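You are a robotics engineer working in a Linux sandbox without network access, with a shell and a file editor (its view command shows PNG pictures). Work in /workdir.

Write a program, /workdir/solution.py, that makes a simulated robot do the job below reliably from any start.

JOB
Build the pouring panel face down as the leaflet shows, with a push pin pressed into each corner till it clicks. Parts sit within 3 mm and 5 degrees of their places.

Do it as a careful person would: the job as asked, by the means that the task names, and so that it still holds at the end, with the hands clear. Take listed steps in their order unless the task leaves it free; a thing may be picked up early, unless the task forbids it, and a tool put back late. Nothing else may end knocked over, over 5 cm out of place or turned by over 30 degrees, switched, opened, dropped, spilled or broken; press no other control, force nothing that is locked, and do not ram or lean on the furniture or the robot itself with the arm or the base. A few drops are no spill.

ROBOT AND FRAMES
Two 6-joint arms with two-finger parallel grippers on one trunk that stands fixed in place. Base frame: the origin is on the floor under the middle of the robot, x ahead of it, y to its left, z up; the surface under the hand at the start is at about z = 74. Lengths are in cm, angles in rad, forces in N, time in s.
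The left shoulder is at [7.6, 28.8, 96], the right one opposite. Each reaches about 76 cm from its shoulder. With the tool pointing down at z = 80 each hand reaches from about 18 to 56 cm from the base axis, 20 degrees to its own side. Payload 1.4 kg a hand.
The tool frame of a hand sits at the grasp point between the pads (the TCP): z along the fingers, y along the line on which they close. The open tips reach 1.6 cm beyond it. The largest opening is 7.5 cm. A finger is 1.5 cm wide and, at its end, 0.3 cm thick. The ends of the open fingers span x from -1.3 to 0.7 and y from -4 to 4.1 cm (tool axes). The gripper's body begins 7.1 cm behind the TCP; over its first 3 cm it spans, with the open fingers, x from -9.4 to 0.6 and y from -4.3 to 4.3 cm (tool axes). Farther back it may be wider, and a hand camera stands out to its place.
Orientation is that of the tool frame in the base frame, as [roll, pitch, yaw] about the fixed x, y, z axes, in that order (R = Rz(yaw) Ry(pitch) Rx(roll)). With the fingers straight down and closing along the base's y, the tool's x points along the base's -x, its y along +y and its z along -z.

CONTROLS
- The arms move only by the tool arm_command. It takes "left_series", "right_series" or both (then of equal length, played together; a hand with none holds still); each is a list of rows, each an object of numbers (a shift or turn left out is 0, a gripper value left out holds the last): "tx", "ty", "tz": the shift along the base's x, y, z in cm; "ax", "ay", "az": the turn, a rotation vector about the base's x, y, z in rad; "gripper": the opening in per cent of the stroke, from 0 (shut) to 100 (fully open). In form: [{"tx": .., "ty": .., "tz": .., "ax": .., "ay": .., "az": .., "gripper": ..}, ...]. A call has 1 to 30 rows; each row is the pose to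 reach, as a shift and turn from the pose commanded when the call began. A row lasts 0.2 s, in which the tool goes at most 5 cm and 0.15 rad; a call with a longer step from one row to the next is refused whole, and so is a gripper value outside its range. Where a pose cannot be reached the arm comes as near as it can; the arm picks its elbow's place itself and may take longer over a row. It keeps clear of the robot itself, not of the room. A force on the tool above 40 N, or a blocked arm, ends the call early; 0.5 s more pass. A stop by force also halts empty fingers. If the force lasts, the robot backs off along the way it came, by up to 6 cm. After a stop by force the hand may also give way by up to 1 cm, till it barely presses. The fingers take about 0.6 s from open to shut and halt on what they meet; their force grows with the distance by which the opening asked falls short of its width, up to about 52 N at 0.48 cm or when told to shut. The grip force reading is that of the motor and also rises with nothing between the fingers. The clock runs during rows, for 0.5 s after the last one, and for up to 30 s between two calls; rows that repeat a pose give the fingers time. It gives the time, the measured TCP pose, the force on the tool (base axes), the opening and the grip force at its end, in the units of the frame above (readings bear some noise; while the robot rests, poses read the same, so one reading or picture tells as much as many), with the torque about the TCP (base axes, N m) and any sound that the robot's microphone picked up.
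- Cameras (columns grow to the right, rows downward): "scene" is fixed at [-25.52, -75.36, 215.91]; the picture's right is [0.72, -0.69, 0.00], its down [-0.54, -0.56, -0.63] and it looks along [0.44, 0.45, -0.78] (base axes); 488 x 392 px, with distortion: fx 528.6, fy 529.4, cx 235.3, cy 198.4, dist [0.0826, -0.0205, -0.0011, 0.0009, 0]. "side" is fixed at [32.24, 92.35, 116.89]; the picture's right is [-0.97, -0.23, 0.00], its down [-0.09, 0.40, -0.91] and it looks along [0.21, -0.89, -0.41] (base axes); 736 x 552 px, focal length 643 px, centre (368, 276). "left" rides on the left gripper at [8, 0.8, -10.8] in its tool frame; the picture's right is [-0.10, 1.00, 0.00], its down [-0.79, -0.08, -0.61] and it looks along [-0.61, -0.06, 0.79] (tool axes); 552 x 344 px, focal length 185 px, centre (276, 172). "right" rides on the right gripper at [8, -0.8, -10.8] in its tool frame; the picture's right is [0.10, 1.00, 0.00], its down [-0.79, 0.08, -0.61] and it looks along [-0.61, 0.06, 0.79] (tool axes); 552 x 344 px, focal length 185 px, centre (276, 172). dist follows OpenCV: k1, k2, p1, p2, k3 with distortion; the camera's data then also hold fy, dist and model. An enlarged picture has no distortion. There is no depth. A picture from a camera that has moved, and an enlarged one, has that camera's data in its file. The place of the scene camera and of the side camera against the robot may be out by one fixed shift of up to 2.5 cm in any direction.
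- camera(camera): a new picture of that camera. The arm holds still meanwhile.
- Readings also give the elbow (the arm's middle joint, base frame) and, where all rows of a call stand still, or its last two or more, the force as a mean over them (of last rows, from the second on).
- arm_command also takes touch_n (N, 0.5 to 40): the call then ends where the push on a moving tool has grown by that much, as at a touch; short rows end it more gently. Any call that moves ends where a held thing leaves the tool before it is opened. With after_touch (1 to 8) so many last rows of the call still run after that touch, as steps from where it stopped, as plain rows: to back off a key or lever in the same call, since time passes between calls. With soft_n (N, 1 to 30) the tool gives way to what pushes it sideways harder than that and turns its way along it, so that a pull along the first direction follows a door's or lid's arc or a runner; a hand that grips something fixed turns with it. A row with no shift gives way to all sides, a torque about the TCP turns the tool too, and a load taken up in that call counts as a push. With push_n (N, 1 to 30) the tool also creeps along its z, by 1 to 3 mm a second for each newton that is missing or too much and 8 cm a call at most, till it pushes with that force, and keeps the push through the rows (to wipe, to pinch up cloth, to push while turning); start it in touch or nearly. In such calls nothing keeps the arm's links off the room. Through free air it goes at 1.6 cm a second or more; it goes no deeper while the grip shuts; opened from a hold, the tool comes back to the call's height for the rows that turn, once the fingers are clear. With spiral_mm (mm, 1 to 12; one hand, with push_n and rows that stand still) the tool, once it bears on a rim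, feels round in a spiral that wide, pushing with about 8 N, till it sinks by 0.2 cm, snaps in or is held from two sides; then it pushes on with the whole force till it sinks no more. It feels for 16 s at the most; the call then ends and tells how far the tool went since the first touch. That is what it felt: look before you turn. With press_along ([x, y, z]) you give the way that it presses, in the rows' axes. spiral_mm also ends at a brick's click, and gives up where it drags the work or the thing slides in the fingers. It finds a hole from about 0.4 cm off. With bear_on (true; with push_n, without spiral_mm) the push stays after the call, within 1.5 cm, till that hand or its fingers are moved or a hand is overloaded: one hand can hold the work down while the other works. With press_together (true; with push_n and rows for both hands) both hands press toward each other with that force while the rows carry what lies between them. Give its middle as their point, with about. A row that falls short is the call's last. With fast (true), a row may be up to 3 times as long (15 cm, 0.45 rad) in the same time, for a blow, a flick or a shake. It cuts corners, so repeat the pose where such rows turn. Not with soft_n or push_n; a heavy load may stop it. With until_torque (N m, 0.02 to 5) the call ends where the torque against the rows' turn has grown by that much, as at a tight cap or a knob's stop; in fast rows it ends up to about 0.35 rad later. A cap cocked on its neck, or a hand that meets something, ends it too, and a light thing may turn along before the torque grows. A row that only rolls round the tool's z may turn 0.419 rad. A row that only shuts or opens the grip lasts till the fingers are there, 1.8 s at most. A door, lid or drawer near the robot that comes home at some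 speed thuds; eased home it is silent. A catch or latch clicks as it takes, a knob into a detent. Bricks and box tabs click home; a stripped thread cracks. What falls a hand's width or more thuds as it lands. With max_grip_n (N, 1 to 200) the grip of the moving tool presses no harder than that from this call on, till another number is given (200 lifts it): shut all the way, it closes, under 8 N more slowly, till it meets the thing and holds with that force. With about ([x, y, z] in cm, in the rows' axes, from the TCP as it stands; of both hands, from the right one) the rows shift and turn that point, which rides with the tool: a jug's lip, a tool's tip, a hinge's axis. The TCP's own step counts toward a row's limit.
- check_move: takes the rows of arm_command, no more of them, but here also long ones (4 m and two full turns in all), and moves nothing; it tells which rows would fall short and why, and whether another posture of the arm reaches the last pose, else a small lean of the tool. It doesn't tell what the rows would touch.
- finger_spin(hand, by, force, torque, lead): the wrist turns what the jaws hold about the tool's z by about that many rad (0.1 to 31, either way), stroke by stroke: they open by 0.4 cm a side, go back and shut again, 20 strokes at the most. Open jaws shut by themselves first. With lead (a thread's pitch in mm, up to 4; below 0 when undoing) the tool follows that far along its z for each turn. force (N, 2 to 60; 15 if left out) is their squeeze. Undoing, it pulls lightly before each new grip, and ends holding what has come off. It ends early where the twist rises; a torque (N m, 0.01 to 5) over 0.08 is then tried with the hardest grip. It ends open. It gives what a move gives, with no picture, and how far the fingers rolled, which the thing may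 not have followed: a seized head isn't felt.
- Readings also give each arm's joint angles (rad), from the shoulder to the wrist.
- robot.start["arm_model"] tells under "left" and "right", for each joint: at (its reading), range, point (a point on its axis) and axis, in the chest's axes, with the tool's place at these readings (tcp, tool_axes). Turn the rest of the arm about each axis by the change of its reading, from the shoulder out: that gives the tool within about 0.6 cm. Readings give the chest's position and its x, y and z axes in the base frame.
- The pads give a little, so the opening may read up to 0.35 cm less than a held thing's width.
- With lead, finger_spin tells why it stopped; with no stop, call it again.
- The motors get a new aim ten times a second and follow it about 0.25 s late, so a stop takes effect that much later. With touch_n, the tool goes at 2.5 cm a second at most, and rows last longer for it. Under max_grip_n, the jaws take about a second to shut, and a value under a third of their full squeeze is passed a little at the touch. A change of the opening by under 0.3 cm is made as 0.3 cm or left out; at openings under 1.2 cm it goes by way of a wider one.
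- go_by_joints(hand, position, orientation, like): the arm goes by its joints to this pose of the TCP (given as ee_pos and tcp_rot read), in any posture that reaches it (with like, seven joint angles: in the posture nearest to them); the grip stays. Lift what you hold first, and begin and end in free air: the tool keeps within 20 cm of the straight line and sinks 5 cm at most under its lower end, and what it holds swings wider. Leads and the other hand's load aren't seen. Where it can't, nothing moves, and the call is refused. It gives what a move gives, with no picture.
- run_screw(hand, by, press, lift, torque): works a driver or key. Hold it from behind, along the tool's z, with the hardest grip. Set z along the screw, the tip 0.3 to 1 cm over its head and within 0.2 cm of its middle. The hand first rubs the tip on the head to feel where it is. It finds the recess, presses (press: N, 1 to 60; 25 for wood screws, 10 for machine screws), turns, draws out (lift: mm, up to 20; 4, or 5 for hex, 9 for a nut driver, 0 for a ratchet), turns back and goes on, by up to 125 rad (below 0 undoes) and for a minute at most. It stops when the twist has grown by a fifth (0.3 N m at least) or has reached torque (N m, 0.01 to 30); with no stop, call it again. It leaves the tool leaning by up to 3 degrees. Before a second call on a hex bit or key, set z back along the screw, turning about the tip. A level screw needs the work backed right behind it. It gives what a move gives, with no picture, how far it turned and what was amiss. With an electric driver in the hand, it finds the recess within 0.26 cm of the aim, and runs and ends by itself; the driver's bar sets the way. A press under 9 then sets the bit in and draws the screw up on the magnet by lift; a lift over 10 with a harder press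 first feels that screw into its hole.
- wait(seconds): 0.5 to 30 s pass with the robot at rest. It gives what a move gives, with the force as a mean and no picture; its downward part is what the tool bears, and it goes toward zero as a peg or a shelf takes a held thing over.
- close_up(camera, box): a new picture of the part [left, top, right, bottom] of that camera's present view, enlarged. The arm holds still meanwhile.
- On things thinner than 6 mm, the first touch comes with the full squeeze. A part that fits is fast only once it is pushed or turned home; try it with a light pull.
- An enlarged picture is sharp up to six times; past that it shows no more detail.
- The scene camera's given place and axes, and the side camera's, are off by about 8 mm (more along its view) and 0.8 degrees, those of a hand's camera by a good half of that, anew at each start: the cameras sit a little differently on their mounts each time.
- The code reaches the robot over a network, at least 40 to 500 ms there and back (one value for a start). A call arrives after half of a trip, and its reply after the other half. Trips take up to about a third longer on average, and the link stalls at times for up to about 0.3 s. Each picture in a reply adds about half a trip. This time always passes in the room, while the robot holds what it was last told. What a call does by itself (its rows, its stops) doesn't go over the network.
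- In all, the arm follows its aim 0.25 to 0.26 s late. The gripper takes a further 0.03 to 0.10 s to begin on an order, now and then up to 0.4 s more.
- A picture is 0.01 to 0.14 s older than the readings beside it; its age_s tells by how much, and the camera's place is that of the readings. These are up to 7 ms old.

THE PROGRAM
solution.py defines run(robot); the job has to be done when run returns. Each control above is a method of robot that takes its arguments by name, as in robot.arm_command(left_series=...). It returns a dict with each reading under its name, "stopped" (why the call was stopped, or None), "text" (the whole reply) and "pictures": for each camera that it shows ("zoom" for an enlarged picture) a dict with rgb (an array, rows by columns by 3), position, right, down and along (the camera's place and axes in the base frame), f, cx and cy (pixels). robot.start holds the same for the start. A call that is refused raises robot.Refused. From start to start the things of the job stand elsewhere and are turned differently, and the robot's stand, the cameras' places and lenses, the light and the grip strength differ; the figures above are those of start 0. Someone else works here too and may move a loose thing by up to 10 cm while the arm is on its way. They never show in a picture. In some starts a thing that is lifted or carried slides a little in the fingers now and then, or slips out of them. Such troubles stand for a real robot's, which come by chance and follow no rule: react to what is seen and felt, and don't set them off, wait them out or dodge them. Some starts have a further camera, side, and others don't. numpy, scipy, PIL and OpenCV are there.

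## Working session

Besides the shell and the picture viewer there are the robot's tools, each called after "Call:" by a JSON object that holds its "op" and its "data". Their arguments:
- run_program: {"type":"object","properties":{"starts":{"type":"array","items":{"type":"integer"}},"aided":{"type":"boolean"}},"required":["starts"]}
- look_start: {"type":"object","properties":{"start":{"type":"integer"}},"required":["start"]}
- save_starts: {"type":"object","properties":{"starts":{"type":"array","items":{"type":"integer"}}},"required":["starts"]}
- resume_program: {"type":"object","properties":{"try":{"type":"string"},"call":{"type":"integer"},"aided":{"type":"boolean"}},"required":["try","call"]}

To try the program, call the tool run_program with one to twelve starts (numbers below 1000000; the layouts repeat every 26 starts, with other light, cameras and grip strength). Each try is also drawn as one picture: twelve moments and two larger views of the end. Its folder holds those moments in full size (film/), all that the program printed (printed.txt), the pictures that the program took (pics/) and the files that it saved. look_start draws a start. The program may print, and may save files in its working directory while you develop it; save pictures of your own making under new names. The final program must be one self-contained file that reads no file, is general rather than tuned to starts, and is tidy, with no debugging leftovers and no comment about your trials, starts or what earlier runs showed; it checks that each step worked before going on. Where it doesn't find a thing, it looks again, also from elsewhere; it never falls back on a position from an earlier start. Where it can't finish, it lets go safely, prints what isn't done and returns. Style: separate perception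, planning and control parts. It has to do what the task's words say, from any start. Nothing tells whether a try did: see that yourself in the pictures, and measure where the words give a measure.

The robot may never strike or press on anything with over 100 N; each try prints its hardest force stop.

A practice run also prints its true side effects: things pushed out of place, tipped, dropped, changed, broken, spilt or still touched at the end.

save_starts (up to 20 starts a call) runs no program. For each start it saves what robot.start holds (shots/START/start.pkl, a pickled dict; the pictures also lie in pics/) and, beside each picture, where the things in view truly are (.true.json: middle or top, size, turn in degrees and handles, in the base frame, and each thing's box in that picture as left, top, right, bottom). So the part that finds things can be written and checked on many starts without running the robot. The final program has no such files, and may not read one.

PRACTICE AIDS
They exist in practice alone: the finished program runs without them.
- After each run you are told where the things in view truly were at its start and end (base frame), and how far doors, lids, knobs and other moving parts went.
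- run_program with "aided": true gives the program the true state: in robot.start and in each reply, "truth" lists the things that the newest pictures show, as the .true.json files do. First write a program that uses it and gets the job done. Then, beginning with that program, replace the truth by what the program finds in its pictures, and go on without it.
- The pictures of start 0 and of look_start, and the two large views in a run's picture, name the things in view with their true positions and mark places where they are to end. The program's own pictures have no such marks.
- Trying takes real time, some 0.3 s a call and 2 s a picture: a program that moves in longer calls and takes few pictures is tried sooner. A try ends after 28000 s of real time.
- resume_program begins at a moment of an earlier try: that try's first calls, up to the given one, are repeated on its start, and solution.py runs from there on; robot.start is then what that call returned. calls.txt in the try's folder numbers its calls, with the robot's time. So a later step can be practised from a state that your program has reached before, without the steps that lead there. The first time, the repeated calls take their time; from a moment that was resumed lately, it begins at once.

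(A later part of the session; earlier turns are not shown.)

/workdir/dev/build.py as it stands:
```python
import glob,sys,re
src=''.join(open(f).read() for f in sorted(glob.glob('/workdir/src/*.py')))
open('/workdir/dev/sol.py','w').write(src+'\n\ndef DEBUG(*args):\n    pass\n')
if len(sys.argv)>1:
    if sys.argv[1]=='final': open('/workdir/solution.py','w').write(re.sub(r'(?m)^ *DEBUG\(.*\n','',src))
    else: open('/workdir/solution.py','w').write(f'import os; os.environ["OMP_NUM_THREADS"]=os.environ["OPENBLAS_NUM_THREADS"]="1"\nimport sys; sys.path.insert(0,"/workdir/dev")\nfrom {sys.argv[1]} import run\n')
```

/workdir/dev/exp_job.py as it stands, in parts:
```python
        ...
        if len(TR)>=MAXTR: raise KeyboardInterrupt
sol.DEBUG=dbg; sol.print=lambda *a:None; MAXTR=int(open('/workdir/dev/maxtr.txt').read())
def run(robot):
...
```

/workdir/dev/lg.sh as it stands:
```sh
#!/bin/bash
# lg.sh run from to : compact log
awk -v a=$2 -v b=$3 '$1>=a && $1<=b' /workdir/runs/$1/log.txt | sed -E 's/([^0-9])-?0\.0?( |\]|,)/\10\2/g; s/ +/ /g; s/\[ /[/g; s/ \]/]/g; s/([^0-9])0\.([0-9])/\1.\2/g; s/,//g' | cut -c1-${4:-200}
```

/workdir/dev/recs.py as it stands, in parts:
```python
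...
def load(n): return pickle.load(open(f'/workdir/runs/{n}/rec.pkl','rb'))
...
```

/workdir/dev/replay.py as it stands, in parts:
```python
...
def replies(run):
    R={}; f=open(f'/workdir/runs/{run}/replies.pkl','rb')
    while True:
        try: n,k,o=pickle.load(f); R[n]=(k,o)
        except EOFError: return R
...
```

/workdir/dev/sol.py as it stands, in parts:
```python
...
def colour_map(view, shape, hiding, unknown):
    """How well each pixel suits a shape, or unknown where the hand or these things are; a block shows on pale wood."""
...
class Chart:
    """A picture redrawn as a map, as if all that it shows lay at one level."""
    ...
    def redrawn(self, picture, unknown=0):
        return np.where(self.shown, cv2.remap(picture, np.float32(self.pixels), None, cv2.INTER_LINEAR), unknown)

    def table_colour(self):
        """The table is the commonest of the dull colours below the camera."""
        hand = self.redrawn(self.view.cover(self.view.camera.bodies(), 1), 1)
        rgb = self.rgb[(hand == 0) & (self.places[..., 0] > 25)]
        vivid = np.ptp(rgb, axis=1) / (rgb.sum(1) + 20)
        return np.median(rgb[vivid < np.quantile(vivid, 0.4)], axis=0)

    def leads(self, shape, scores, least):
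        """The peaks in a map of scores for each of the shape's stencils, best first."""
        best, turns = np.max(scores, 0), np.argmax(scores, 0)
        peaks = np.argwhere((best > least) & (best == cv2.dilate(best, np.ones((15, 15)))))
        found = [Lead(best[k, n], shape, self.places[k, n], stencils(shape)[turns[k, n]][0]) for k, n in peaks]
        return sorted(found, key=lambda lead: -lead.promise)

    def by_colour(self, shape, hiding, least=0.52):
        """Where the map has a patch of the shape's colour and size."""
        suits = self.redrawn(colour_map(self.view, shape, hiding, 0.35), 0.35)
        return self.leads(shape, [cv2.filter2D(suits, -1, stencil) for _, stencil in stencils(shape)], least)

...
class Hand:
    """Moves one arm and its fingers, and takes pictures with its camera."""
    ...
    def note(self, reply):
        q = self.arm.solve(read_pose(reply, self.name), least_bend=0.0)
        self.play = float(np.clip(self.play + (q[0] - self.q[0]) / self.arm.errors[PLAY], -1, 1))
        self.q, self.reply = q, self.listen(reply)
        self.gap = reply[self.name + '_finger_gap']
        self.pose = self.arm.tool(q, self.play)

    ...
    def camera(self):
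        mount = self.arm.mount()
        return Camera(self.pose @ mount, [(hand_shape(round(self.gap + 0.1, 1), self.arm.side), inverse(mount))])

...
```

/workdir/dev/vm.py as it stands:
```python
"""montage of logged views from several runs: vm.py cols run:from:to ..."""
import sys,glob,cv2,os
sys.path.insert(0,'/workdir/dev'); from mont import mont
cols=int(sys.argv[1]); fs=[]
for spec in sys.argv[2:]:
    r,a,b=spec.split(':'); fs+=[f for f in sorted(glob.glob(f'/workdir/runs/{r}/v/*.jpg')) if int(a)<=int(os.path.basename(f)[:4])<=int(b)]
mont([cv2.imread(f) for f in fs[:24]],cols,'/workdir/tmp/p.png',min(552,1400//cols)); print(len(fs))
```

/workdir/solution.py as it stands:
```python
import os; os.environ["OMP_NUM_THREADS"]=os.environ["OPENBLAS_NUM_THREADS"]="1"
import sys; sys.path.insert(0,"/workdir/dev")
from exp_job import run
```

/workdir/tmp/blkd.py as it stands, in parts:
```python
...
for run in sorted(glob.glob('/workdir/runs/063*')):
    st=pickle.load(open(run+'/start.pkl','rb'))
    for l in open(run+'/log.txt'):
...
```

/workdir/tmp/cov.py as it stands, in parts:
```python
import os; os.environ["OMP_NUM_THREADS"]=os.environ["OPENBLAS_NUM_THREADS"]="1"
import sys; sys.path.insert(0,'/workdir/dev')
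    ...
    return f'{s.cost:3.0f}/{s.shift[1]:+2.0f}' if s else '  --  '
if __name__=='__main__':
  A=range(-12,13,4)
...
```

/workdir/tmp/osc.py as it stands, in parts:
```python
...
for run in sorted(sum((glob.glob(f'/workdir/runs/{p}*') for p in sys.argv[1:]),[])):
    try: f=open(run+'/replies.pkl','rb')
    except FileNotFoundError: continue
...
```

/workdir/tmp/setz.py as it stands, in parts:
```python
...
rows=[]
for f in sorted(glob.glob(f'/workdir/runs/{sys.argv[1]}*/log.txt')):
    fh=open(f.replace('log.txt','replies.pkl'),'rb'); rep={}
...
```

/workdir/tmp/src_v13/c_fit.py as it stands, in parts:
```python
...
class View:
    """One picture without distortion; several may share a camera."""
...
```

View /workdir/tmp/p.png

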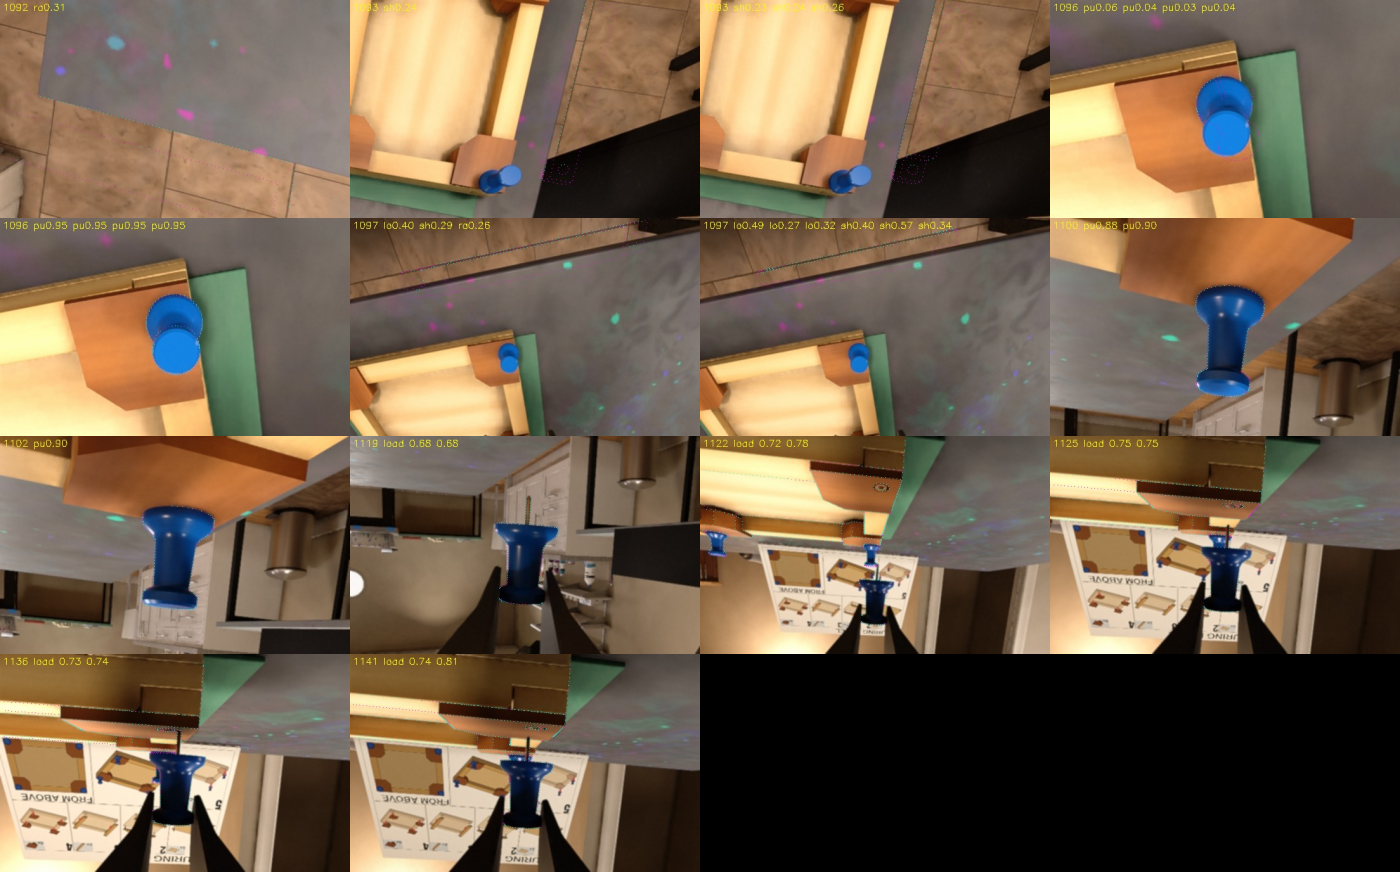

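```bash
cd /workdir; echo 12 > dev/maxtr.txt; python3 dev/build.py exp_job
```

```text
(no output)
```

Call:
{"op": "run_program", "data": {"starts": [242,243,244,245,246,247,248,249,250,277,279,303]}}

```text
start 242: the program ran to its end; ended at 1278 s after 862 calls; force stops 0; side effects: none; picture: runs/070_start242/film.png
truly, at the start (base frame, cm): long bar middle [50.2, 34.1, 75.0], turned -2.0 degrees; short bar middle [60.3, 9.5, 75.0], turned -95.0 degrees; long bar middle [24.0, 44.7, 75.0], turned -86.0 degrees; short bar middle [41.9, -16.9, 75.0], turned -1.0 degrees; corner block middle [41.3, 43.1, 74.9], turned -98.0 degrees; corner block middle [61.5, 44.6, 74.9], turned 57.0 degrees; corner block middle [50.0, -10.0, 74.9], turned -95.0 degrees; corner block middle [29.0, -34.0, 74.9], turned -101.0 degrees; blue push pin middle [25.1, -2.6, 75.2], turned -126.0 degrees; blue push pin middle [63.2, -22.3, 75.2], turned 9.0 degrees; blue push pin middle [45.2, -34.7, 75.2], turned 178.0 degrees; blue push pin middle [26.1, -8.5, 75.2], turned 76.0 degrees; birch panel middle [42.0, 12.0, 75.9], turned -90.0 degrees
truly, at the end (base frame, cm): long bar middle [50.9, 12.6, 75.9], turned -91.0 degrees; short bar middle [42.1, 24.4, 75.9], turned -2.0 degrees; long bar middle [32.9, 13.1, 75.9], turned 89.0 degrees; short bar middle [41.6, 1.3, 75.9], turned -1.0 degrees; corner block middle [49.0, 2.8, 76.4], turned -92.0 degrees; corner block middle [49.5, 22.6, 76.4], turned -2.0 degrees; corner block middle [34.3, 3.1, 76.4], turned 178.0 degrees; corner block middle [34.7, 23.0, 76.4], turned 89.0 degrees; blue push pin middle [32.7, 1.5, 78.4], turned -76.0 degrees; blue push pin middle [51.1, 24.2, 78.4],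 turned -111.0 degrees; blue push pin middle [50.6, 1.2, 78.4], turned 177.0 degrees; blue push pin middle [33.2, 24.6, 78.4], turned -164.0 degrees
LEFT {} real 1076 troubles ['822:a push pin is not to be seen on ']

start 243: the program ran to its end; ended at 1513 s after 1060 calls; force stops 0; side effects: none; picture: runs/070_start243/film.png
truly, at the start (base frame, cm): long bar middle [57.8, 28.4, 75.0], turned 14.0 degrees; short bar middle [45.1, -12.1, 75.0], turned -1.0 degrees; long bar middle [33.0, 39.9, 75.0], turned -95.0 degrees; short bar middle [45.6, -22.4, 75.0], turned 5.0 degrees; corner block middle [57.0, 41.5, 74.9], turned 160.0 degrees; corner block middle [44.0, 40.2, 74.9], turned 158.0 degrees; corner block middle [42.8, -31.0, 74.9], turned 75.0 degrees; corner block middle [34.0, -40.9, 74.9], turned 101.0 degrees; blue push pin middle [30.9, -13.4, 75.2], turned -169.0 degrees; blue push pin middle [76.8, -21.1, 75.2], turned -26.0 degrees; blue push pin middle [66.9, -2.5, 75.2], turned -8.0 degrees; blue push pin middle [68.7, -25.7, 75.2], turned -101.0 degrees; birch panel middle [47.0, 7.0, 75.9], turned -90.0 degrees
truly, at the end (base frame, cm): long bar middle [56.2, 6.9, 75.9], turned -90.0 degrees; short bar middle [47.2, -4.6, 75.9], turned 0.0 degrees; long bar middle [38.2, 6.9, 75.9], turned 90.0 degrees; short bar middle [47.1, 18.5, 75.9], turned 0.0 degrees; corner block middle [39.8, 16.8, 76.4], turned 90.0 degrees; corner block middle [54.5, 16.9, 76.4], turned 0.0 degrees; corner block middle [54.5, -3.0, 76.4], turned -89.0 degrees; corner block middle [39.9, -3.0, 76.4], turned -180.0 degrees; blue push pin middle [38.2, 18.4, 78.4], turned -166.0 degrees; blue push pin middle [56.1, 18.5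, 78.4], turned 117.0 degrees; blue push pin middle [56.2, -4.5, 78.4], turned 96.0 degrees; blue push pin middle [38.2, -4.5, 78.4], turned -103.0 degrees
LEFT {} real 1399 troubles []

start 244: the program ran to its end; ended at 2022 s after 1141 calls; force stops 0; side effects: none; picture: runs/070_start244/film.png
truly, at the start (base frame, cm): long bar middle [47.8, 32.4, 75.0], turned 2.0 degrees; short bar middle [44.4, -5.8, 75.0], turned 8.0 degrees; long bar middle [46.7, 37.1, 75.0], turned 2.0 degrees; short bar middle [71.3, -18.8, 75.0], turned 122.0 degrees; corner block middle [41.4, 44.5, 74.9], turned 34.0 degrees; corner block middle [53.3, 44.0, 74.9], turned 33.0 degrees; corner block middle [35.2, -23.1, 74.9], turned 142.0 degrees; corner block middle [56.4, -37.2, 74.9], turned -102.0 degrees; blue push pin middle [58.5, -10.2, 75.4], turned 119.0 degrees; blue push pin middle [63.8, 14.5, 75.2], turned 152.0 degrees; blue push pin middle [51.3, -12.5, 75.2], turned -45.0 degrees; blue push pin middle [61.9, 5.1, 75.2], turned 55.0 degrees; birch panel middle [47.0, 12.0, 75.9], turned -90.0 degrees
truly, at the end (base frame, cm): long bar middle [35.3, 12.1, 75.9], turned -90.0 degrees; short bar middle [44.3, 23.6, 75.9], turned -180.0 degrees; long bar middle [53.2, 12.1, 75.9], turned -90.0 degrees; short bar middle [44.2, 0.5, 75.9], turned 180.0 degrees; corner block middle [51.6, 22.0, 76.4], turned 0.0 degrees; corner block middle [37.0, 22.0, 76.4], turned 90.0 degrees; corner block middle [36.9, 2.2, 76.4], turned 180.0 degrees; corner block middle [51.5, 2.1, 76.4], turned -90.0 degrees; blue push pin middle [35.3, 23.6, 78.4], turned -145.0 degrees; blue push pin middle [53.2, 0.6, 78.4], turned 170.0 degrees; blue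 push pin middle [53.2, 23.6, 78.4], turned -135.0 degrees; blue push pin middle [35.2, 0.6, 78.4], turned -165.0 degrees
LEFT {} real 1474 troubles []

start 245: the program ran to its end; ended at 1505 s after 944 calls; force stops 0; side effects: none; picture: runs/070_start245/film.png
truly, at the start (base frame, cm): long bar middle [43.5, 31.9, 75.0], turned -2.0 degrees; short bar middle [34.1, -9.2, 75.0], turned 170.0 degrees; long bar middle [32.8, 39.1, 75.0], turned -11.0 degrees; short bar middle [26.1, -24.4, 75.0], turned -128.0 degrees; corner block middle [30.1, 51.0, 74.9], turned -61.0 degrees; corner block middle [46.8, 48.0, 74.9], turned 64.0 degrees; corner block middle [65.2, -19.9, 74.9], turned -164.0 degrees; corner block middle [43.5, -21.9, 74.9], turned 77.0 degrees; blue push pin middle [54.2, 12.1, 75.2], turned 175.0 degrees; blue push pin middle [45.8, -35.8, 75.2], turned -154.0 degrees; blue push pin middle [59.4, -10.0, 75.2], turned -79.0 degrees; blue push pin middle [55.4, -27.5, 75.2], turned -121.0 degrees; birch panel middle [37.0, 12.0, 75.9], turned -90.0 degrees
truly, at the end (base frame, cm): long bar middle [46.0, 11.8, 75.9], turned -90.0 degrees; short bar middle [37.1, 23.4, 75.9], turned -180.0 degrees; long bar middle [28.1, 11.9, 75.9], turned -90.0 degrees; short bar middle [37.0, 0.3, 75.9], turned 180.0 degrees; corner block middle [44.5, 21.8, 76.4], turned 0.0 degrees; corner block middle [29.7, 21.8, 76.4], turned 90.0 degrees; corner block middle [44.4, 1.9, 76.4], turned -90.0 degrees; corner block middle [29.7, 1.9, 76.4], turned 180.0 degrees; blue push pin middle [28.1, 0.3, 78.4], turned 82.0 degrees; blue push pin middle [46.0, 23.4, 78.4], turned -122.0 degrees; blue push pin middle [28.1,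 23.4, 78.4], turned -116.0 degrees; blue push pin middle [46.0, 0.4, 78.4], turned -170.0 degrees
LEFT {} real 1191 troubles []

start 246: the program ran to its end; ended at 1556 s after 1001 calls; force stops 0; side effects: none; picture: runs/070_start246/film.png
truly, at the start (base frame, cm): long bar middle [59.1, 52.2, 75.0], turned 3.0 degrees; short bar middle [42.0, -2.3, 75.0], turned 19.0 degrees; long bar middle [45.5, 43.5, 75.0], turned -4.0 degrees; short bar middle [56.1, -33.9, 75.0], turned -150.0 degrees; corner block middle [47.1, 36.3, 74.9], turned 170.0 degrees; corner block middle [45.6, 66.3, 74.9], turned -143.0 degrees; corner block middle [50.8, -11.6, 74.9], turned 170.0 degrees; corner block middle [49.0, -21.7, 74.9], turned 134.0 degrees; blue push pin middle [68.0, 2.3, 75.2], turned -166.0 degrees; blue push pin middle [65.6, -8.0, 75.2], turned 1.0 degrees; blue push pin middle [31.9, -18.0, 75.2], turned -165.0 degrees; blue push pin middle [77.7, -16.7, 75.2], turned -40.0 degrees; birch panel middle [47.0, 17.0, 75.9], turned -90.0 degrees
truly, at the end (base frame, cm): long bar middle [38.0, 16.9, 75.9], turned -90.0 degrees; short bar middle [47.0, 5.4, 75.9], turned 0.0 degrees; long bar middle [56.0, 17.0, 75.9], turned -90.0 degrees; short bar middle [47.1, 28.5, 75.9], turned 0.0 degrees; corner block middle [54.4, 26.9, 76.4], turned 0.0 degrees; corner block middle [39.7, 26.8, 76.4], turned 92.0 degrees; corner block middle [39.7, 7.0, 76.4], turned 180.0 degrees; corner block middle [54.4, 7.0, 76.4], turned -90.0 degrees; blue push pin middle [56.0, 28.5, 78.4], turned -94.0 degrees; blue push pin middle [38.1, 5.5, 78.4], turned 116.0 degrees; blue push pin middle [38.1, 28.4, 78.4], turned -134.0 degrees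; blue push pin middle [56.0, 5.5, 78.4], turned -154.0 degrees
LEFT {} real 1266 troubles ['264:a short bar is not where it was']

start 247: the program ran to its end; ended at 1507 s after 1056 calls; force stops 0; side effects: none; picture: runs/070_start247/film.png
truly, at the start (base frame, cm): long bar middle [49.0, 36.5, 75.0], turned 177.0 degrees; short bar middle [46.5, -3.3, 75.0], turned 5.0 degrees; long bar middle [64.7, 55.9, 75.0], turned -78.0 degrees; short bar middle [40.3, -10.3, 75.0], turned 0.0 degrees; corner block middle [54.1, 48.2, 74.9], turned -32.0 degrees; corner block middle [42.2, 49.6, 74.9], turned -84.0 degrees; corner block middle [36.5, -23.8, 74.9], turned -98.0 degrees; corner block middle [66.8, 12.3, 74.9], turned -99.0 degrees; blue push pin middle [46.0, -27.9, 75.2], turned -75.0 degrees; blue push pin middle [64.6, 23.8, 75.2], turned -107.0 degrees; blue push pin middle [74.3, -7.0, 75.2], turned 44.0 degrees; blue push pin middle [61.9, -28.2, 75.2], turned -58.0 degrees; birch panel middle [47.0, 17.0, 75.9], turned -90.0 degrees
truly, at the end (base frame, cm): long bar middle [56.3, 17.1, 75.9], turned 91.0 degrees; short bar middle [47.4, 5.4, 75.9], turned 1.0 degrees; long bar middle [38.3, 16.9, 75.9], turned -89.0 degrees; short bar middle [47.1, 28.5, 75.9], turned 1.0 degrees; corner block middle [40.0, 7.0, 76.4], turned -179.0 degrees; corner block middle [54.6, 27.0, 76.4], turned 1.0 degrees; corner block middle [39.8, 26.8, 76.4], turned 91.0 degrees; corner block middle [54.8, 7.1, 76.4], turned -89.0 degrees; blue push pin middle [56.1, 28.6, 78.4], turned -163.0 degrees; blue push pin middle [56.3, 5.6, 78.4], turned 155.0 degrees; blue push pin middle [38.4, 5.4, 78.4], turned 4.0 degrees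; blue push pin middle [38.2, 28.4, 78.4], turned -155.0 degrees
LEFT {} real 1470 troubles []

start 248: the program ran to its end; ended at 1888 s after 1221 calls; force stops 0; side effects: none; picture: runs/070_start248/film.png
truly, at the start (base frame, cm): long bar middle [50.1, 27.7, 75.0], turned -1.0 degrees; short bar middle [44.7, -13.5, 75.0], turned -2.0 degrees; long bar middle [50.7, 34.5, 75.0], turned 7.0 degrees; short bar middle [42.6, -18.8, 75.0], turned -5.0 degrees; corner block middle [33.8, 44.5, 74.9], turned -125.0 degrees; corner block middle [48.2, 48.3, 74.9], turned -136.0 degrees; corner block middle [41.3, -29.2, 74.9], turned -93.0 degrees; corner block middle [77.2, -13.9, 74.9], turned 55.0 degrees; blue push pin middle [73.2, -26.2, 75.2], turned -5.0 degrees; blue push pin middle [54.3, -41.6, 75.2], turned -110.0 degrees; blue push pin middle [52.1, -25.9, 75.2], turned -36.0 degrees; blue push pin middle [65.2, -10.5, 75.2], turned -131.0 degrees; birch panel middle [47.0, 7.0, 75.9], turned -90.0 degrees
truly, at the end (base frame, cm): long bar middle [53.9, 6.8, 75.9], turned -90.0 degrees; short bar middle [44.9, 18.4, 75.9], turned 0.0 degrees; long bar middle [35.9, 6.8, 75.9], turned -90.0 degrees; short bar middle [45.0, -4.7, 75.9], turned 0.0 degrees; corner block middle [37.5, 16.8, 76.4], turned 90.0 degrees; corner block middle [37.6, -3.1, 76.4], turned -180.0 degrees; corner block middle [52.4, -3.0, 76.4], turned -91.0 degrees; corner block middle [52.2, 16.8, 76.4], turned -1.0 degrees; blue push pin middle [53.9, -4.6, 78.4], turned -151.0 degrees; blue push pin middle [36.0, -4.7, 78.4], turned -104.0 degrees; blue push pin middle [35.9, 18.3, 78.4], turned -159.0 degrees; blue push pin middle [53.8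, 18.4, 78.4], turned -155.0 degrees
LEFT {} real 1480 troubles ['242:the left arm was stopped: stoppe']

start 249: the program ran to its end; ended at 1165 s after 880 calls; force stops 0; side effects: none; picture: runs/070_start249/film.png
truly, at the start (base frame, cm): long bar middle [49.2, 29.9, 75.0], turned -24.0 degrees; short bar middle [27.2, -12.6, 75.0], turned 99.0 degrees; long bar middle [36.6, 40.8, 75.0], turned 2.0 degrees; short bar middle [62.8, -32.7, 75.0], turned 70.0 degrees; corner block middle [38.0, 56.2, 74.9], turned -105.0 degrees; corner block middle [60.2, 15.5, 74.9], turned 26.0 degrees; corner block middle [28.0, -28.7, 74.9], turned -21.0 degrees; corner block middle [38.2, -15.5, 74.9], turned -117.0 degrees; blue push pin middle [61.3, 0.0, 75.2], turned 164.0 degrees; blue push pin middle [40.6, -26.1, 75.2], turned 148.0 degrees; blue push pin middle [50.0, -26.1, 75.2], turned -120.0 degrees; blue push pin middle [58.0, -11.0, 75.2], turned -50.0 degrees; birch panel middle [42.0, 7.0, 75.9], turned -90.0 degrees
truly, at the end (base frame, cm): long bar middle [33.0, 7.1, 75.9], turned -90.0 degrees; short bar middle [42.0, 18.6, 75.9], turned 180.0 degrees; long bar middle [51.0, 7.0, 75.9], turned -90.0 degrees; short bar middle [42.0, -4.5, 75.9], turned 0.0 degrees; corner block middle [49.4, 17.0, 76.4], turned -1.0 degrees; corner block middle [34.7, 17.0, 76.4], turned 90.0 degrees; corner block middle [34.6, -2.9, 76.4], turned 180.0 degrees; corner block middle [49.4, -2.9, 76.4], turned -90.0 degrees; blue push pin middle [51.0, 18.5, 78.4], turned -141.0 degrees; blue push pin middle [51.0, -4.5, 78.4], turned 174.0 degrees; blue push pin middle [33.1, -4.5, 78.4], turned -73.0 degrees; blue push pin middle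 [33.0, 18.6, 78.4], turned -156.0 degrees
LEFT {} real 1045 troubles []

start 250: the program ran to its end; ended at 1381 s after 942 calls; force stops 0; side effects: none; picture: runs/070_start250/film.png
truly, at the start (base frame, cm): long bar middle [42.1, 26.5, 75.0], turned -179.0 degrees; short bar middle [37.2, -13.1, 75.0], turned -11.0 degrees; long bar middle [62.8, 16.6, 75.0], turned -92.0 degrees; short bar middle [39.5, -25.3, 75.0], turned 2.0 degrees; corner block middle [44.2, 34.8, 74.9], turned -97.0 degrees; corner block middle [34.2, 47.8, 74.9], turned 55.0 degrees; corner block middle [51.8, -39.1, 74.9], turned 6.0 degrees; corner block middle [40.1, -33.0, 74.9], turned 46.0 degrees; blue push pin middle [52.6, -26.4, 75.2], turned 75.0 degrees; blue push pin middle [66.2, -30.5, 75.2], turned -134.0 degrees; blue push pin middle [56.3, -46.2, 75.2], turned -54.0 degrees; blue push pin middle [54.7, -9.9, 75.2], turned -97.0 degrees; birch panel middle [42.0, 7.0, 75.9], turned -90.0 degrees
truly, at the end (base frame, cm): long bar middle [51.2, 6.9, 75.9], turned 90.0 degrees; short bar middle [42.2, 18.5, 75.9], turned 0.0 degrees; long bar middle [33.2, 7.0, 75.9], turned -90.0 degrees; short bar middle [42.2, -4.6, 75.9], turned 0.0 degrees; corner block middle [49.5, -3.0, 76.4], turned -90.0 degrees; corner block middle [49.6, 16.8, 76.4], turned 0.0 degrees; corner block middle [34.8, -3.0, 76.4], turned 179.0 degrees; corner block middle [34.9, 16.9, 76.4], turned 89.0 degrees; blue push pin middle [33.2, -4.5, 78.4], turned 30.0 degrees; blue push pin middle [51.2, 18.4, 78.4], turned 175.0 degrees; blue push pin middle [51.1, -4.6, 78.4], turned 178.0 degrees; blue push pin middle [33.3, 18.5, 78.4], turned -132.0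 degrees
LEFT {} real 1190 troubles []

start 277: the program ran to its end; ended at 2399 s after 1280 calls; force stops 0; side effects: none; picture: runs/070_start277/film.png
truly, at the start (base frame, cm): long bar middle [46.5, 21.6, 75.0], turned 168.0 degrees; short bar middle [44.5, -17.4, 75.0], turned -3.0 degrees; long bar middle [59.1, 29.5, 75.0], turned 6.0 degrees; short bar middle [50.9, -28.3, 75.0], turned -14.0 degrees; corner block middle [42.9, 47.8, 74.9], turned -74.0 degrees; corner block middle [55.5, 37.2, 74.9], turned -11.0 degrees; corner block middle [75.4, -42.9, 74.9], turned 78.0 degrees; corner block middle [54.8, -41.7, 74.9], turned -15.0 degrees; blue push pin middle [67.3, -5.2, 75.2], turned -16.0 degrees; blue push pin middle [36.3, -23.1, 75.2], turned 118.0 degrees; blue push pin middle [42.9, -38.1, 75.2], turned -144.0 degrees; blue push pin middle [78.7, -30.1, 75.2], turned 154.0 degrees; birch panel middle [52.0, 2.0, 75.9], turned -90.0 degrees
truly, at the end (base frame, cm): long bar middle [39.5, 2.1, 75.9], turned 89.0 degrees; short bar middle [48.1, -9.5, 75.9], turned -1.0 degrees; long bar middle [57.4, 1.8, 75.9], turned -91.0 degrees; short bar middle [48.7, 13.5, 75.9], turned -1.0 degrees; corner block middle [41.3, 12.0, 76.4], turned 89.0 degrees; corner block middle [56.0, 11.7, 76.4], turned -1.0 degrees; corner block middle [55.5, -8.1, 76.4], turned -91.0 degrees; corner block middle [40.8, -7.8, 76.4], turned 178.0 degrees; blue push pin middle [57.6, 13.3, 78.4], turned -170.0 degrees; blue push pin middle [39.1, -9.3, 78.4], turned -176.0 degrees; blue push pin middle [39.7, 13.7, 78.4], turned -174.0 degrees; blue push pin middle [57.1, -9.7, 78.4], turned -7.0 degrees
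LEFT {} real 1819 troubles ['14:the right camera does not make o', '17:the panel is not to be seen']

start 279: the program ran to its end; ended at 1835 s after 1245 calls; force stops 0; side effects: none; picture: runs/070_start279/film.png
truly, at the start (base frame, cm): long bar middle [59.3, 36.0, 75.0], turned 10.0 degrees; short bar middle [50.3, -5.2, 75.0], turned -7.0 degrees; long bar middle [56.0, 45.0, 75.0], turned -4.0 degrees; short bar middle [37.0, -21.6, 75.0], turned 93.0 degrees; corner block middle [65.8, 55.4, 74.9], turned 35.0 degrees; corner block middle [43.5, 65.1, 74.9], turned 112.0 degrees; corner block middle [44.2, -14.4, 74.9], turned 171.0 degrees; corner block middle [73.0, 2.7, 74.9], turned 168.0 degrees; blue push pin middle [75.6, -10.5, 75.2], turned -73.0 degrees; blue push pin middle [47.2, -22.4, 75.2], turned -80.0 degrees; blue push pin middle [51.6, -30.3, 75.2], turned -70.0 degrees; blue push pin middle [56.9, -16.3, 75.2], turned -21.0 degrees; birch panel middle [52.0, 17.0, 75.9], turned -90.0 degrees
truly, at the end (base frame, cm): long bar middle [57.1, 17.0, 75.9], turned -90.0 degrees; short bar middle [48.1, 28.6, 75.9], turned 0.0 degrees; long bar middle [39.1, 17.0, 75.9], turned -90.0 degrees; short bar middle [48.1, 5.5, 75.9], turned 0.0 degrees; corner block middle [55.5, 26.9, 76.4], turned 0.0 degrees; corner block middle [55.3, 7.1, 76.4], turned -89.0 degrees; corner block middle [40.7, 7.1, 76.4], turned 180.0 degrees; corner block middle [40.7, 27.0, 76.4], turned 90.0 degrees; blue push pin middle [57.0, 28.5, 78.4], turned 153.0 degrees; blue push pin middle [57.0, 5.5, 78.4], turned 161.0 degrees; blue push pin middle [39.1, 28.5, 78.4], turned -112.0 degrees; blue push pin middle [39.2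, 5.5, 78.4], turned -163.0 degrees
LEFT {} real 1613 troubles ['84:a short bar is not where it was', '1139:a push pin is not where it was']

start 303: the program ran to its end; ended at 1869 s after 1152 calls; force stops 0; side effects: none; picture: runs/070_start303/film.png
truly, at the start (base frame, cm): long bar middle [46.5, 21.6, 75.0], turned 168.0 degrees; short bar middle [44.5, -17.4, 75.0], turned -3.0 degrees; long bar middle [59.1, 29.5, 75.0], turned 6.0 degrees; short bar middle [50.9, -28.3, 75.0], turned -14.0 degrees; corner block middle [42.9, 47.8, 74.9], turned -74.0 degrees; corner block middle [55.5, 37.2, 74.9], turned -11.0 degrees; corner block middle [75.4, -42.9, 74.9], turned 78.0 degrees; corner block middle [54.8, -41.7, 74.9], turned -15.0 degrees; blue push pin middle [67.3, -5.2, 75.2], turned -16.0 degrees; blue push pin middle [36.3, -23.1, 75.2], turned 118.0 degrees; blue push pin middle [42.9, -38.1, 75.2], turned -144.0 degrees; blue push pin middle [78.7, -30.1, 75.2], turned 154.0 degrees; birch panel middle [52.0, 2.0, 75.9], turned -90.0 degrees
truly, at the end (base frame, cm): long bar middle [39.4, 1.8, 75.9], turned 90.0 degrees; short bar middle [48.2, -9.9, 75.9], turned 0.0 degrees; long bar middle [57.3, 1.7, 75.9], turned -90.0 degrees; short bar middle [48.5, 13.2, 75.9], turned 0.0 degrees; corner block middle [41.0, 11.7, 76.4], turned 90.0 degrees; corner block middle [55.8, 11.6, 76.4], turned 0.0 degrees; corner block middle [55.6, -8.3, 76.4], turned -90.0 degrees; corner block middle [40.8, -8.2, 76.4], turned 180.0 degrees; blue push pin middle [57.4, 13.1, 78.4], turned -165.0 degrees; blue push pin middle [39.3, -9.7, 78.4], turned 161.0 degrees; blue push pin middle [39.5, 13.3, 78.4], turned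 -168.0 degrees; blue push pin middle [57.2, -9.9, 78.4], turned -110.0 degrees
LEFT {} real 1545 troubles []
```

```bash
cd /workdir; dev/lg.sh 070_start277 0 60 170 | head -20; dev/lg.sh 070_start242 790 862 170 | grep -v " push [0-9]"; dev/lg.sh 070_start279 1100 1145 170; python3 dev/vm.py 5 070_start277:0:24 070_start242:820:830
```

```text
 14 TROUBLE the right camera does not make out the panel
 17 TROUBLE the panel is not to be seen
 790 load .78/.78/.80 all .78 gap 1.85 slip [.07 -.04 .04 .01 .01 -.02] 
 790 mount push pin right cost 1.9 from [26. -3. 80.] to [34. 1. 77.] relay False q [.58 .49 2.33 -.43 .74 -.56]
 793 load .57/.56 all .68 gap 1.85 slip [-.08 .03 .14 -.01 -.01 .02] panel [-.08 -.15 .03]
 793 seen [[.21 -.01 4.96]]
 796 load .50/.55 all .62 gap 1.85 slip [-.03 .01 .07 -.01 .01 .01] panel [.02 .04 -.02]
 796 seen [[-.02 -.25 2.0]]
 805 entry [[.02 .03 1.45]] joint 1 way [-.43 -.28 -1.] aside [0 -0 0]
 810 plunged [[.02 .05 .95]]
 811 down [[.01 .11 .82]]
 812 load .56/.58 all .53 gap 1.85 slip [-.06 .01 .11 -.01 -.01 .01] panel [-.06 .07 -.09]
 812 seen [[.05 .12 .89]]
 815 set [[.05 .12 .92]]
 819 inspect .56 all .61 off [[.06 .04 .88]] tilt [.01 -.02]
 819 press
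 819 right q [.86 .7 1.57 .75 1.48 -.32] lean 10
 822 inspect .49 all .60 off [[.05 .06 .78]] tilt [.01 -.02]
 822 inspect .49 all .60 off [[.06 .09 .74]] tilt [.01 -.02]
 822 TROUBLE a push pin is not to be seen on its seat
 825 inspect .78 all .78 off [[.07 0 .05]] tilt [0 -.02]
 825 press
 825 right q [.87 .7 1.56 .95 1.37 -1.71] lean 10
 829 inspect .70 all .69 off [[.01 .03 .83]] tilt [0 -.02]
 844 grip 1.76 [-.02 .06 .72]
 850 grip 1.76 [-.03 0 .46]
 855 ! snap | None
 860 inspect .74 all .71 off [[0 .01 .05]] tilt [.03 0]
1102 inspect .80 all .83 off [[.03 -.01 .88]] tilt [-.03 -.01]
1102 press
1102 left q [.05 .47 1.97 .58 1.56 -.12] lean 5
1107 inspect .83 all .76 off [[.07 -.05 .82]] tilt [-.02 -.01]
1121 grip 1.78 [.13 .01 .82]
1122 push 4 [.11 .01 .63] [.6 .1 8.5]
1123 push 8 [.06 .01 .55] [1.8 -.2 11.8]
1127 grip 1.78 [.01 -.05 .62]
1128 push 4 [-.05 -.06 .57] [0 -.1 7.2]
1129 push 9 [-.03 -.06 .49] [1.8 .3 12.3]
1130 push 13 [-.07 -.06 .38] [-.7 .4 16.3]
1131 ! snap | None
1131 push 17 [-.08 -.05 -.08] [.8 .3 17.7]
1136 inspect .82 all .75 off [[.07 -.03 .04]] tilt [-.02 0]
1136 pick push pin right cost 4.7 from [59. -16. 75.] to [40. -5. 75.] relay True q [.64 .82 1.59 .86 2. 1.66]
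1139 confirm .00 moved [.07 -1.6 0 0 0 .12]
1139 TROUBLE a push pin is not where it was
1142 look 0 right [48. -16. 98.] 2 2 4 4 1
1142 pick push pin right cost 4.7 from [52. -8. 75.] to [43. -5. 75.] relay True q [.55 .89 1.44 .94 1.82 1.73]
1144 confirm .98 moved [.18 .14 .09 0 0 0]
13
```

View /workdir/tmp/p.png

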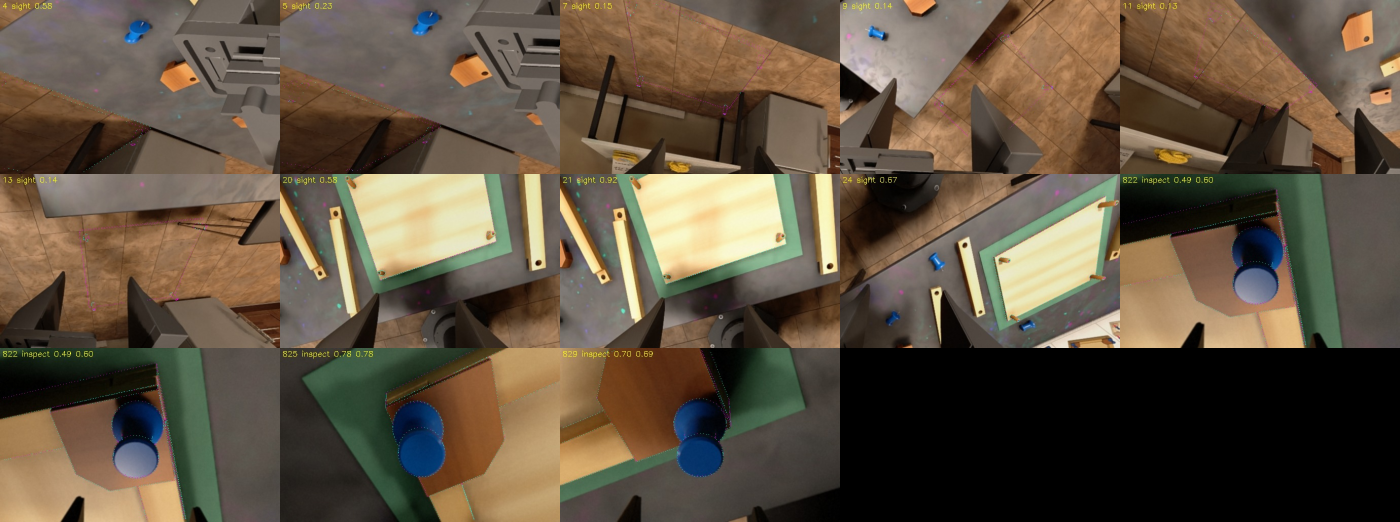

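```bash
cd /workdir; ls runs/070_start277/pics | head -30; head -22 runs/070_start277/calls.txt | cut -c1-150; python3 - <<'E'
import cv2,glob,numpy as np
fs=sorted(glob.glob('/workdir/runs/070_start277/pics/*right.png'))[:6]
print(fs)
ims=[cv2.resize(cv2.imread(f),(460,287)) for f in fs]
while len(ims)%3: ims.append(0*ims[0])
cv2.imwrite('/workdir/tmp/p.png',np.vstack([np.hstack(ims[i:i+3]) for i in range(0,len(ims),3)]))
E
```

```text
000_left.json
000_left.png
000_right.json
000_right.png
000_scene.json
000_scene.png
000_side.json
000_side.png
004_right.json
004_right.png
005_zoom.json
005_zoom.png
006_zoom.json
006_zoom.png
009_zoom.json
009_zoom.png
012_zoom.json
012_zoom.png
015_zoom.json
015_zoom.png
017_zoom.json
017_zoom.png
023_right.json
023_right.png
026_right.json
026_right.png
027_zoom.json
027_zoom.png
028_zoom.json
028_zoom.png
1 4.7 s arm_command
2 8.5 s arm_command
3 8.9 s camera
4 10.4 s close_up
5 11.4 s close_up
6 16.4 s arm_command
7 16.9 s close_up
8 22.2 s arm_command
9 22.7 s close_up
10 28.5 s arm_command
11 29.0 s close_up
12 33.3 s arm_command
13 33.8 s close_up
14 37.9 s arm_command
15 45.0 s arm_command
16 49.5 s arm_command
17 49.9 s camera
18 53.5 s arm_command
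19 54.0 s camera
20 55.3 s close_up
21 56.4 s close_up
22 64.2 s arm_command
['/workdir/runs/070_start277/pics/000_right.png', '/workdir/runs/070_start277/pics/004_right.png', '/workdir/runs/070_start277/pics/023_right.png', '/workdir/runs/070_start277/pics/026_right.png', '/workdir/runs/070_start277/pics/205_right.png', '/workdir/runs/070_start277/pics/246_right.png']
```

View /workdir/tmp/p.png

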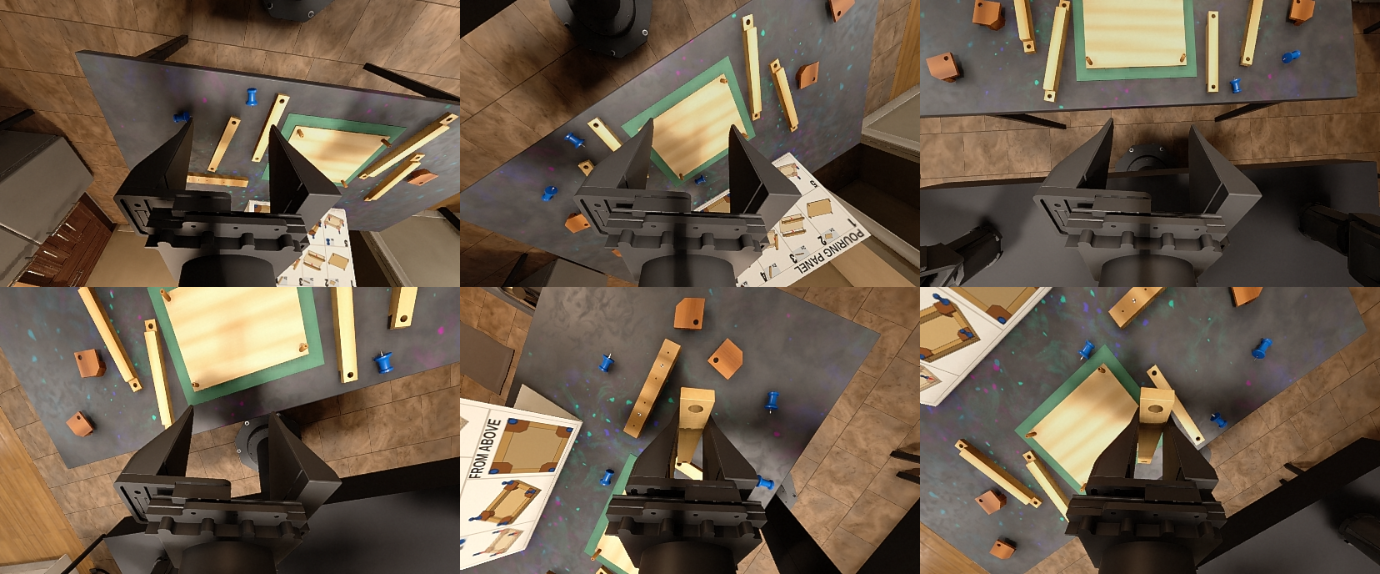

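```bash
cd /workdir; sed -n 1,125p src/c_fit.py | grep -n "def \|class " ; sed -n '/^def colour_kinds/,/^$/p;/^def soft/,/^$/p' src/*.py; cat > tmp/ov.py <<'E'
import os; os.environ["OMP_NUM_THREADS"]=os.environ["OPENBLAS_NUM_THREADS"]="1"
import sys,glob; sys.path.insert(0,'/workdir/dev')
from exp_job import *
sol.DEBUG=lambda *a:None
class Fake:
    Refused=OSError
    def __init__(s,d): s.start=pickle.load(open(d+'/start.pkl','rb'))
def first(d):
    f=open(d+'/replies.pkl','rb'); last=None
    while True:
        n,k,o=pickle.load(f)
        if k=='camera': break
        last=o
    h=Hand(Fake(d),'right'); h.note(last)
    pic=dict(o['pictures']['right']); fs=[p for p in sorted(glob.glob(d+'/pics/*_right.png'))]
    pic['rgb']=cv2.imread(fs[1])[...,::-1].copy()
    view=View(pic,h.camera(),1.0); col=Chart(view,TABLE_Z).table_colour(); view.gain=np.float32(view.gain*TABLE_GREY/col)
    return h,view,col
if __name__=='__main__':
  for d in sorted(sum([glob.glob(f'/workdir/runs/{a}*') for a in sys.argv[1:]],[])):
    try: h,view,col=first(d)
    except Exception as e: print(d,repr(e)); continue
    ch=Chart(view,PANEL_Z); leads=ch.by_colour(PANEL,[],0.2)
    print(d[-12:],col.round(),[(round(float(l.promise),2),*l.place[:2].round().astype(int).tolist()) for l in leads[:4]])
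    if len(glob.glob(f'/workdir/runs/{sys.argv[1]}*'))==1:
        m=ch.redrawn(colour_map(view,PANEL,[],0.35),0.35); cv2.imwrite('/workdir/tmp/p.png',np.vstack([np.clip(ch.rgb[...,::-1]*ch.shown[...,None],0,255),np.dstack([m*255]*3)]).astype(np.uint8))
E
python3 tmp/ov.py 070 067; python3 tmp/ov.py 070_start277
```

```text
7:def soft(value, low, high):
11:def colour_kinds(rgb, gain):
31:class Camera:
34:    def __init__(self, pose, riders=()):
38:    def bodies(self):
42:def picture_pose(picture):
47:class View:
50:    def __init__(self, picture, camera, gain=1.0):
58:    def shrunk(self, times):
63:    def project(self, points):
68:    def rays(self, pixels):
72:    def on_level(self, pixels, height):
76:    def inside(self, pixels, margin=0):
79:    def colours(self, pixels):
84:    def cover(self, bodies, margin=0):
99:class Matches:
104:    def __init__(self, view, fitted, scene, reach, step=5.0):
def soft(value, low, high):
    return np.clip((value - low) / (high - low), 0, 1)

def colour_kinds(rgb, gain):
    """How well each colour suits each material, from 0 to 1; gain is what the picture was multiplied by."""
    r, g, b = rgb[..., 0], rgb[..., 1], rgb[..., 2]
    total = r + g + b + 20
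    burnt = soft((rgb / gain)[..., :2].min(-1), 200, 235)
    green = soft((g - r) / total, 0.015, 0.06) * soft((g - b) / total, -0.02, 0.01) * (1 - burnt)
    blue = soft((b - r) / total, 0.08, 0.18) * soft((b - g) / total, 0.02, 0.08)
    warm = soft((r - b) / total, 0.05, 0.13) * (1 - green)
    glare = np.maximum(soft(np.minimum(r, g), 200, 240), burnt)
    grey = (1 - np.maximum(np.maximum(green, blue), warm)) * (1 - glare)
    wood = np.maximum(warm, glare)
    dark = 1 - soft(total, 70, 140)
    kinds = np.ones(rgb.shape[:-1] + (10,), np.float32)
    kinds[..., TABLE] = 0.25 + 0.75 * np.maximum(grey, dark)
    kinds[..., MAT] = 0.05 + 0.95 * np.maximum(green, 0.6 * dark)
    kinds[..., WOOD] = kinds[..., DOWEL] = kinds[..., CHERRY] = 0.03 + 0.97 * wood
    kinds[..., BLUE] = 0.03 + 0.97 * np.maximum(blue, 0.3 * glare + 0.45 * soft(total, 80, 50))
    return kinds

067_start232 [70. 67. 65.] [(0.89, 43, 2), (0.5, 50, -64), (0.46, 12, -19), (0.46, 12, -19)]
067_start233 [102.  99.  97.] [(0.61, 49, 15), (0.56, 49, 19), (0.55, 50, 12), (0.5, 23, -19)]
067_start234 [ 91.  94. 100.] [(0.7, 47, 10), (0.5, 92, 29), (0.49, 92, 32), (0.44, 47, -56)]
067_start235 [103.  94.  89.] [(0.8, 48, 1), (0.49, 65, 64), (0.46, 74, 64), (0.44, 48, -7)]
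067_start236 [123. 118. 114.] [(0.82, 47, 6), (0.7, 51, -65), (0.64, 47, -65), (0.45, 47, 14)]
067_start237 [111. 108. 108.] [(0.71, 47, 17), (0.44, 23, -22), (0.38, 48, 28), (0.37, 42, -51)]
067_start238 [146. 139. 141.] [(0.88, 41, 12), (0.67, 12, -21), (0.45, 77, 27), (0.44, 48, -57)]
067_start239 [132. 119. 112.] [(0.75, 42, 16), (0.66, 12, -21), (0.57, 16, -18), (0.44, 41, 10)]
067_start240 [91. 81. 69.] [(0.64, 36, 16), (0.43, 43, -52), (0.41, 70, 28), (0.36, 91, 55)]
067_start241 [102.  97.  98.] [(0.76, 39, 14), (0.43, 39, -54), (0.36, 21, -14), (0.35, 32, -13)]
067_start251 [132. 124. 121.] [(0.81, 51, 0), (0.57, 69, 63), (0.54, 48, -64), (0.51, 64, 64)]
067_start253 [123. 114. 108.] [(0.82, 52, 12), (0.5, 53, 19), (0.4, 22, -22), (0.39, 22, -28)]
070_start242 [115. 106. 101.] [(0.72, 41, 11), (0.61, 12, -21), (0.48, 47, -58), (0.33, 48, 8)]
070_start243 [112. 107. 106.] [(0.87, 46, 6), (0.48, 45, -2), (0.46, 50, -61), (0.45, 14, -19)]
070_start244 [96. 94. 95.] [(0.8, 48, 13), (0.54, 49, 41), (0.48, 47, 6), (0.46, 14, -17)]
070_start245 [100.  97.  94.] [(0.66, 39, 14), (0.46, 38, -53), (0.46, 76, 18), (0.44, 38, 4)]
070_start246 [115. 112. 110.] [(0.85, 48, 18), (0.41, 14, -17), (0.41, 17, -19), (0.4, 45, -52)]
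070_start247 [112. 103. 103.] [(0.74, 48, 18), (0.52, 92, 34), (0.52, 92, 37), (0.49, 23, -20)]
070_start248 [112. 105. 102.] [(0.83, 46, 7), (0.55, 12, -19), (0.55, 42, -65), (0.5, 51, -65)]
070_start249 [216. 208. 210.] [(0.95, 44, 8), (0.5, 84, 29), (0.48, 49, -59), (0.42, 12, -16)]
070_start250 [131. 121. 108.] [(0.9, 42, 7), (0.65, 12, -21), (0.59, 46, -65), (0.48, 42, 16)]
070_start277 [92. 85. 83.] [(0.66, 49, -65), (0.64, 50, 1), (0.54, 70, 65), (0.5, 65, 65)]
070_start279 [110. 111. 111.] [(0.78, 50, 14), (0.49, 50, 20), (0.46, 21, -22), (0.43, 49, -56)]
070_start303 [98. 95. 95.] [(0.89, 51, 1), (0.47, 51, 9), (0.45, 18, -18), (0.42, 43, -64)]
070_start277 [92. 85. 83.] [(0.66, 49, -65), (0.64, 50, 1), (0.54, 70, 65), (0.5, 65, 65)]
```

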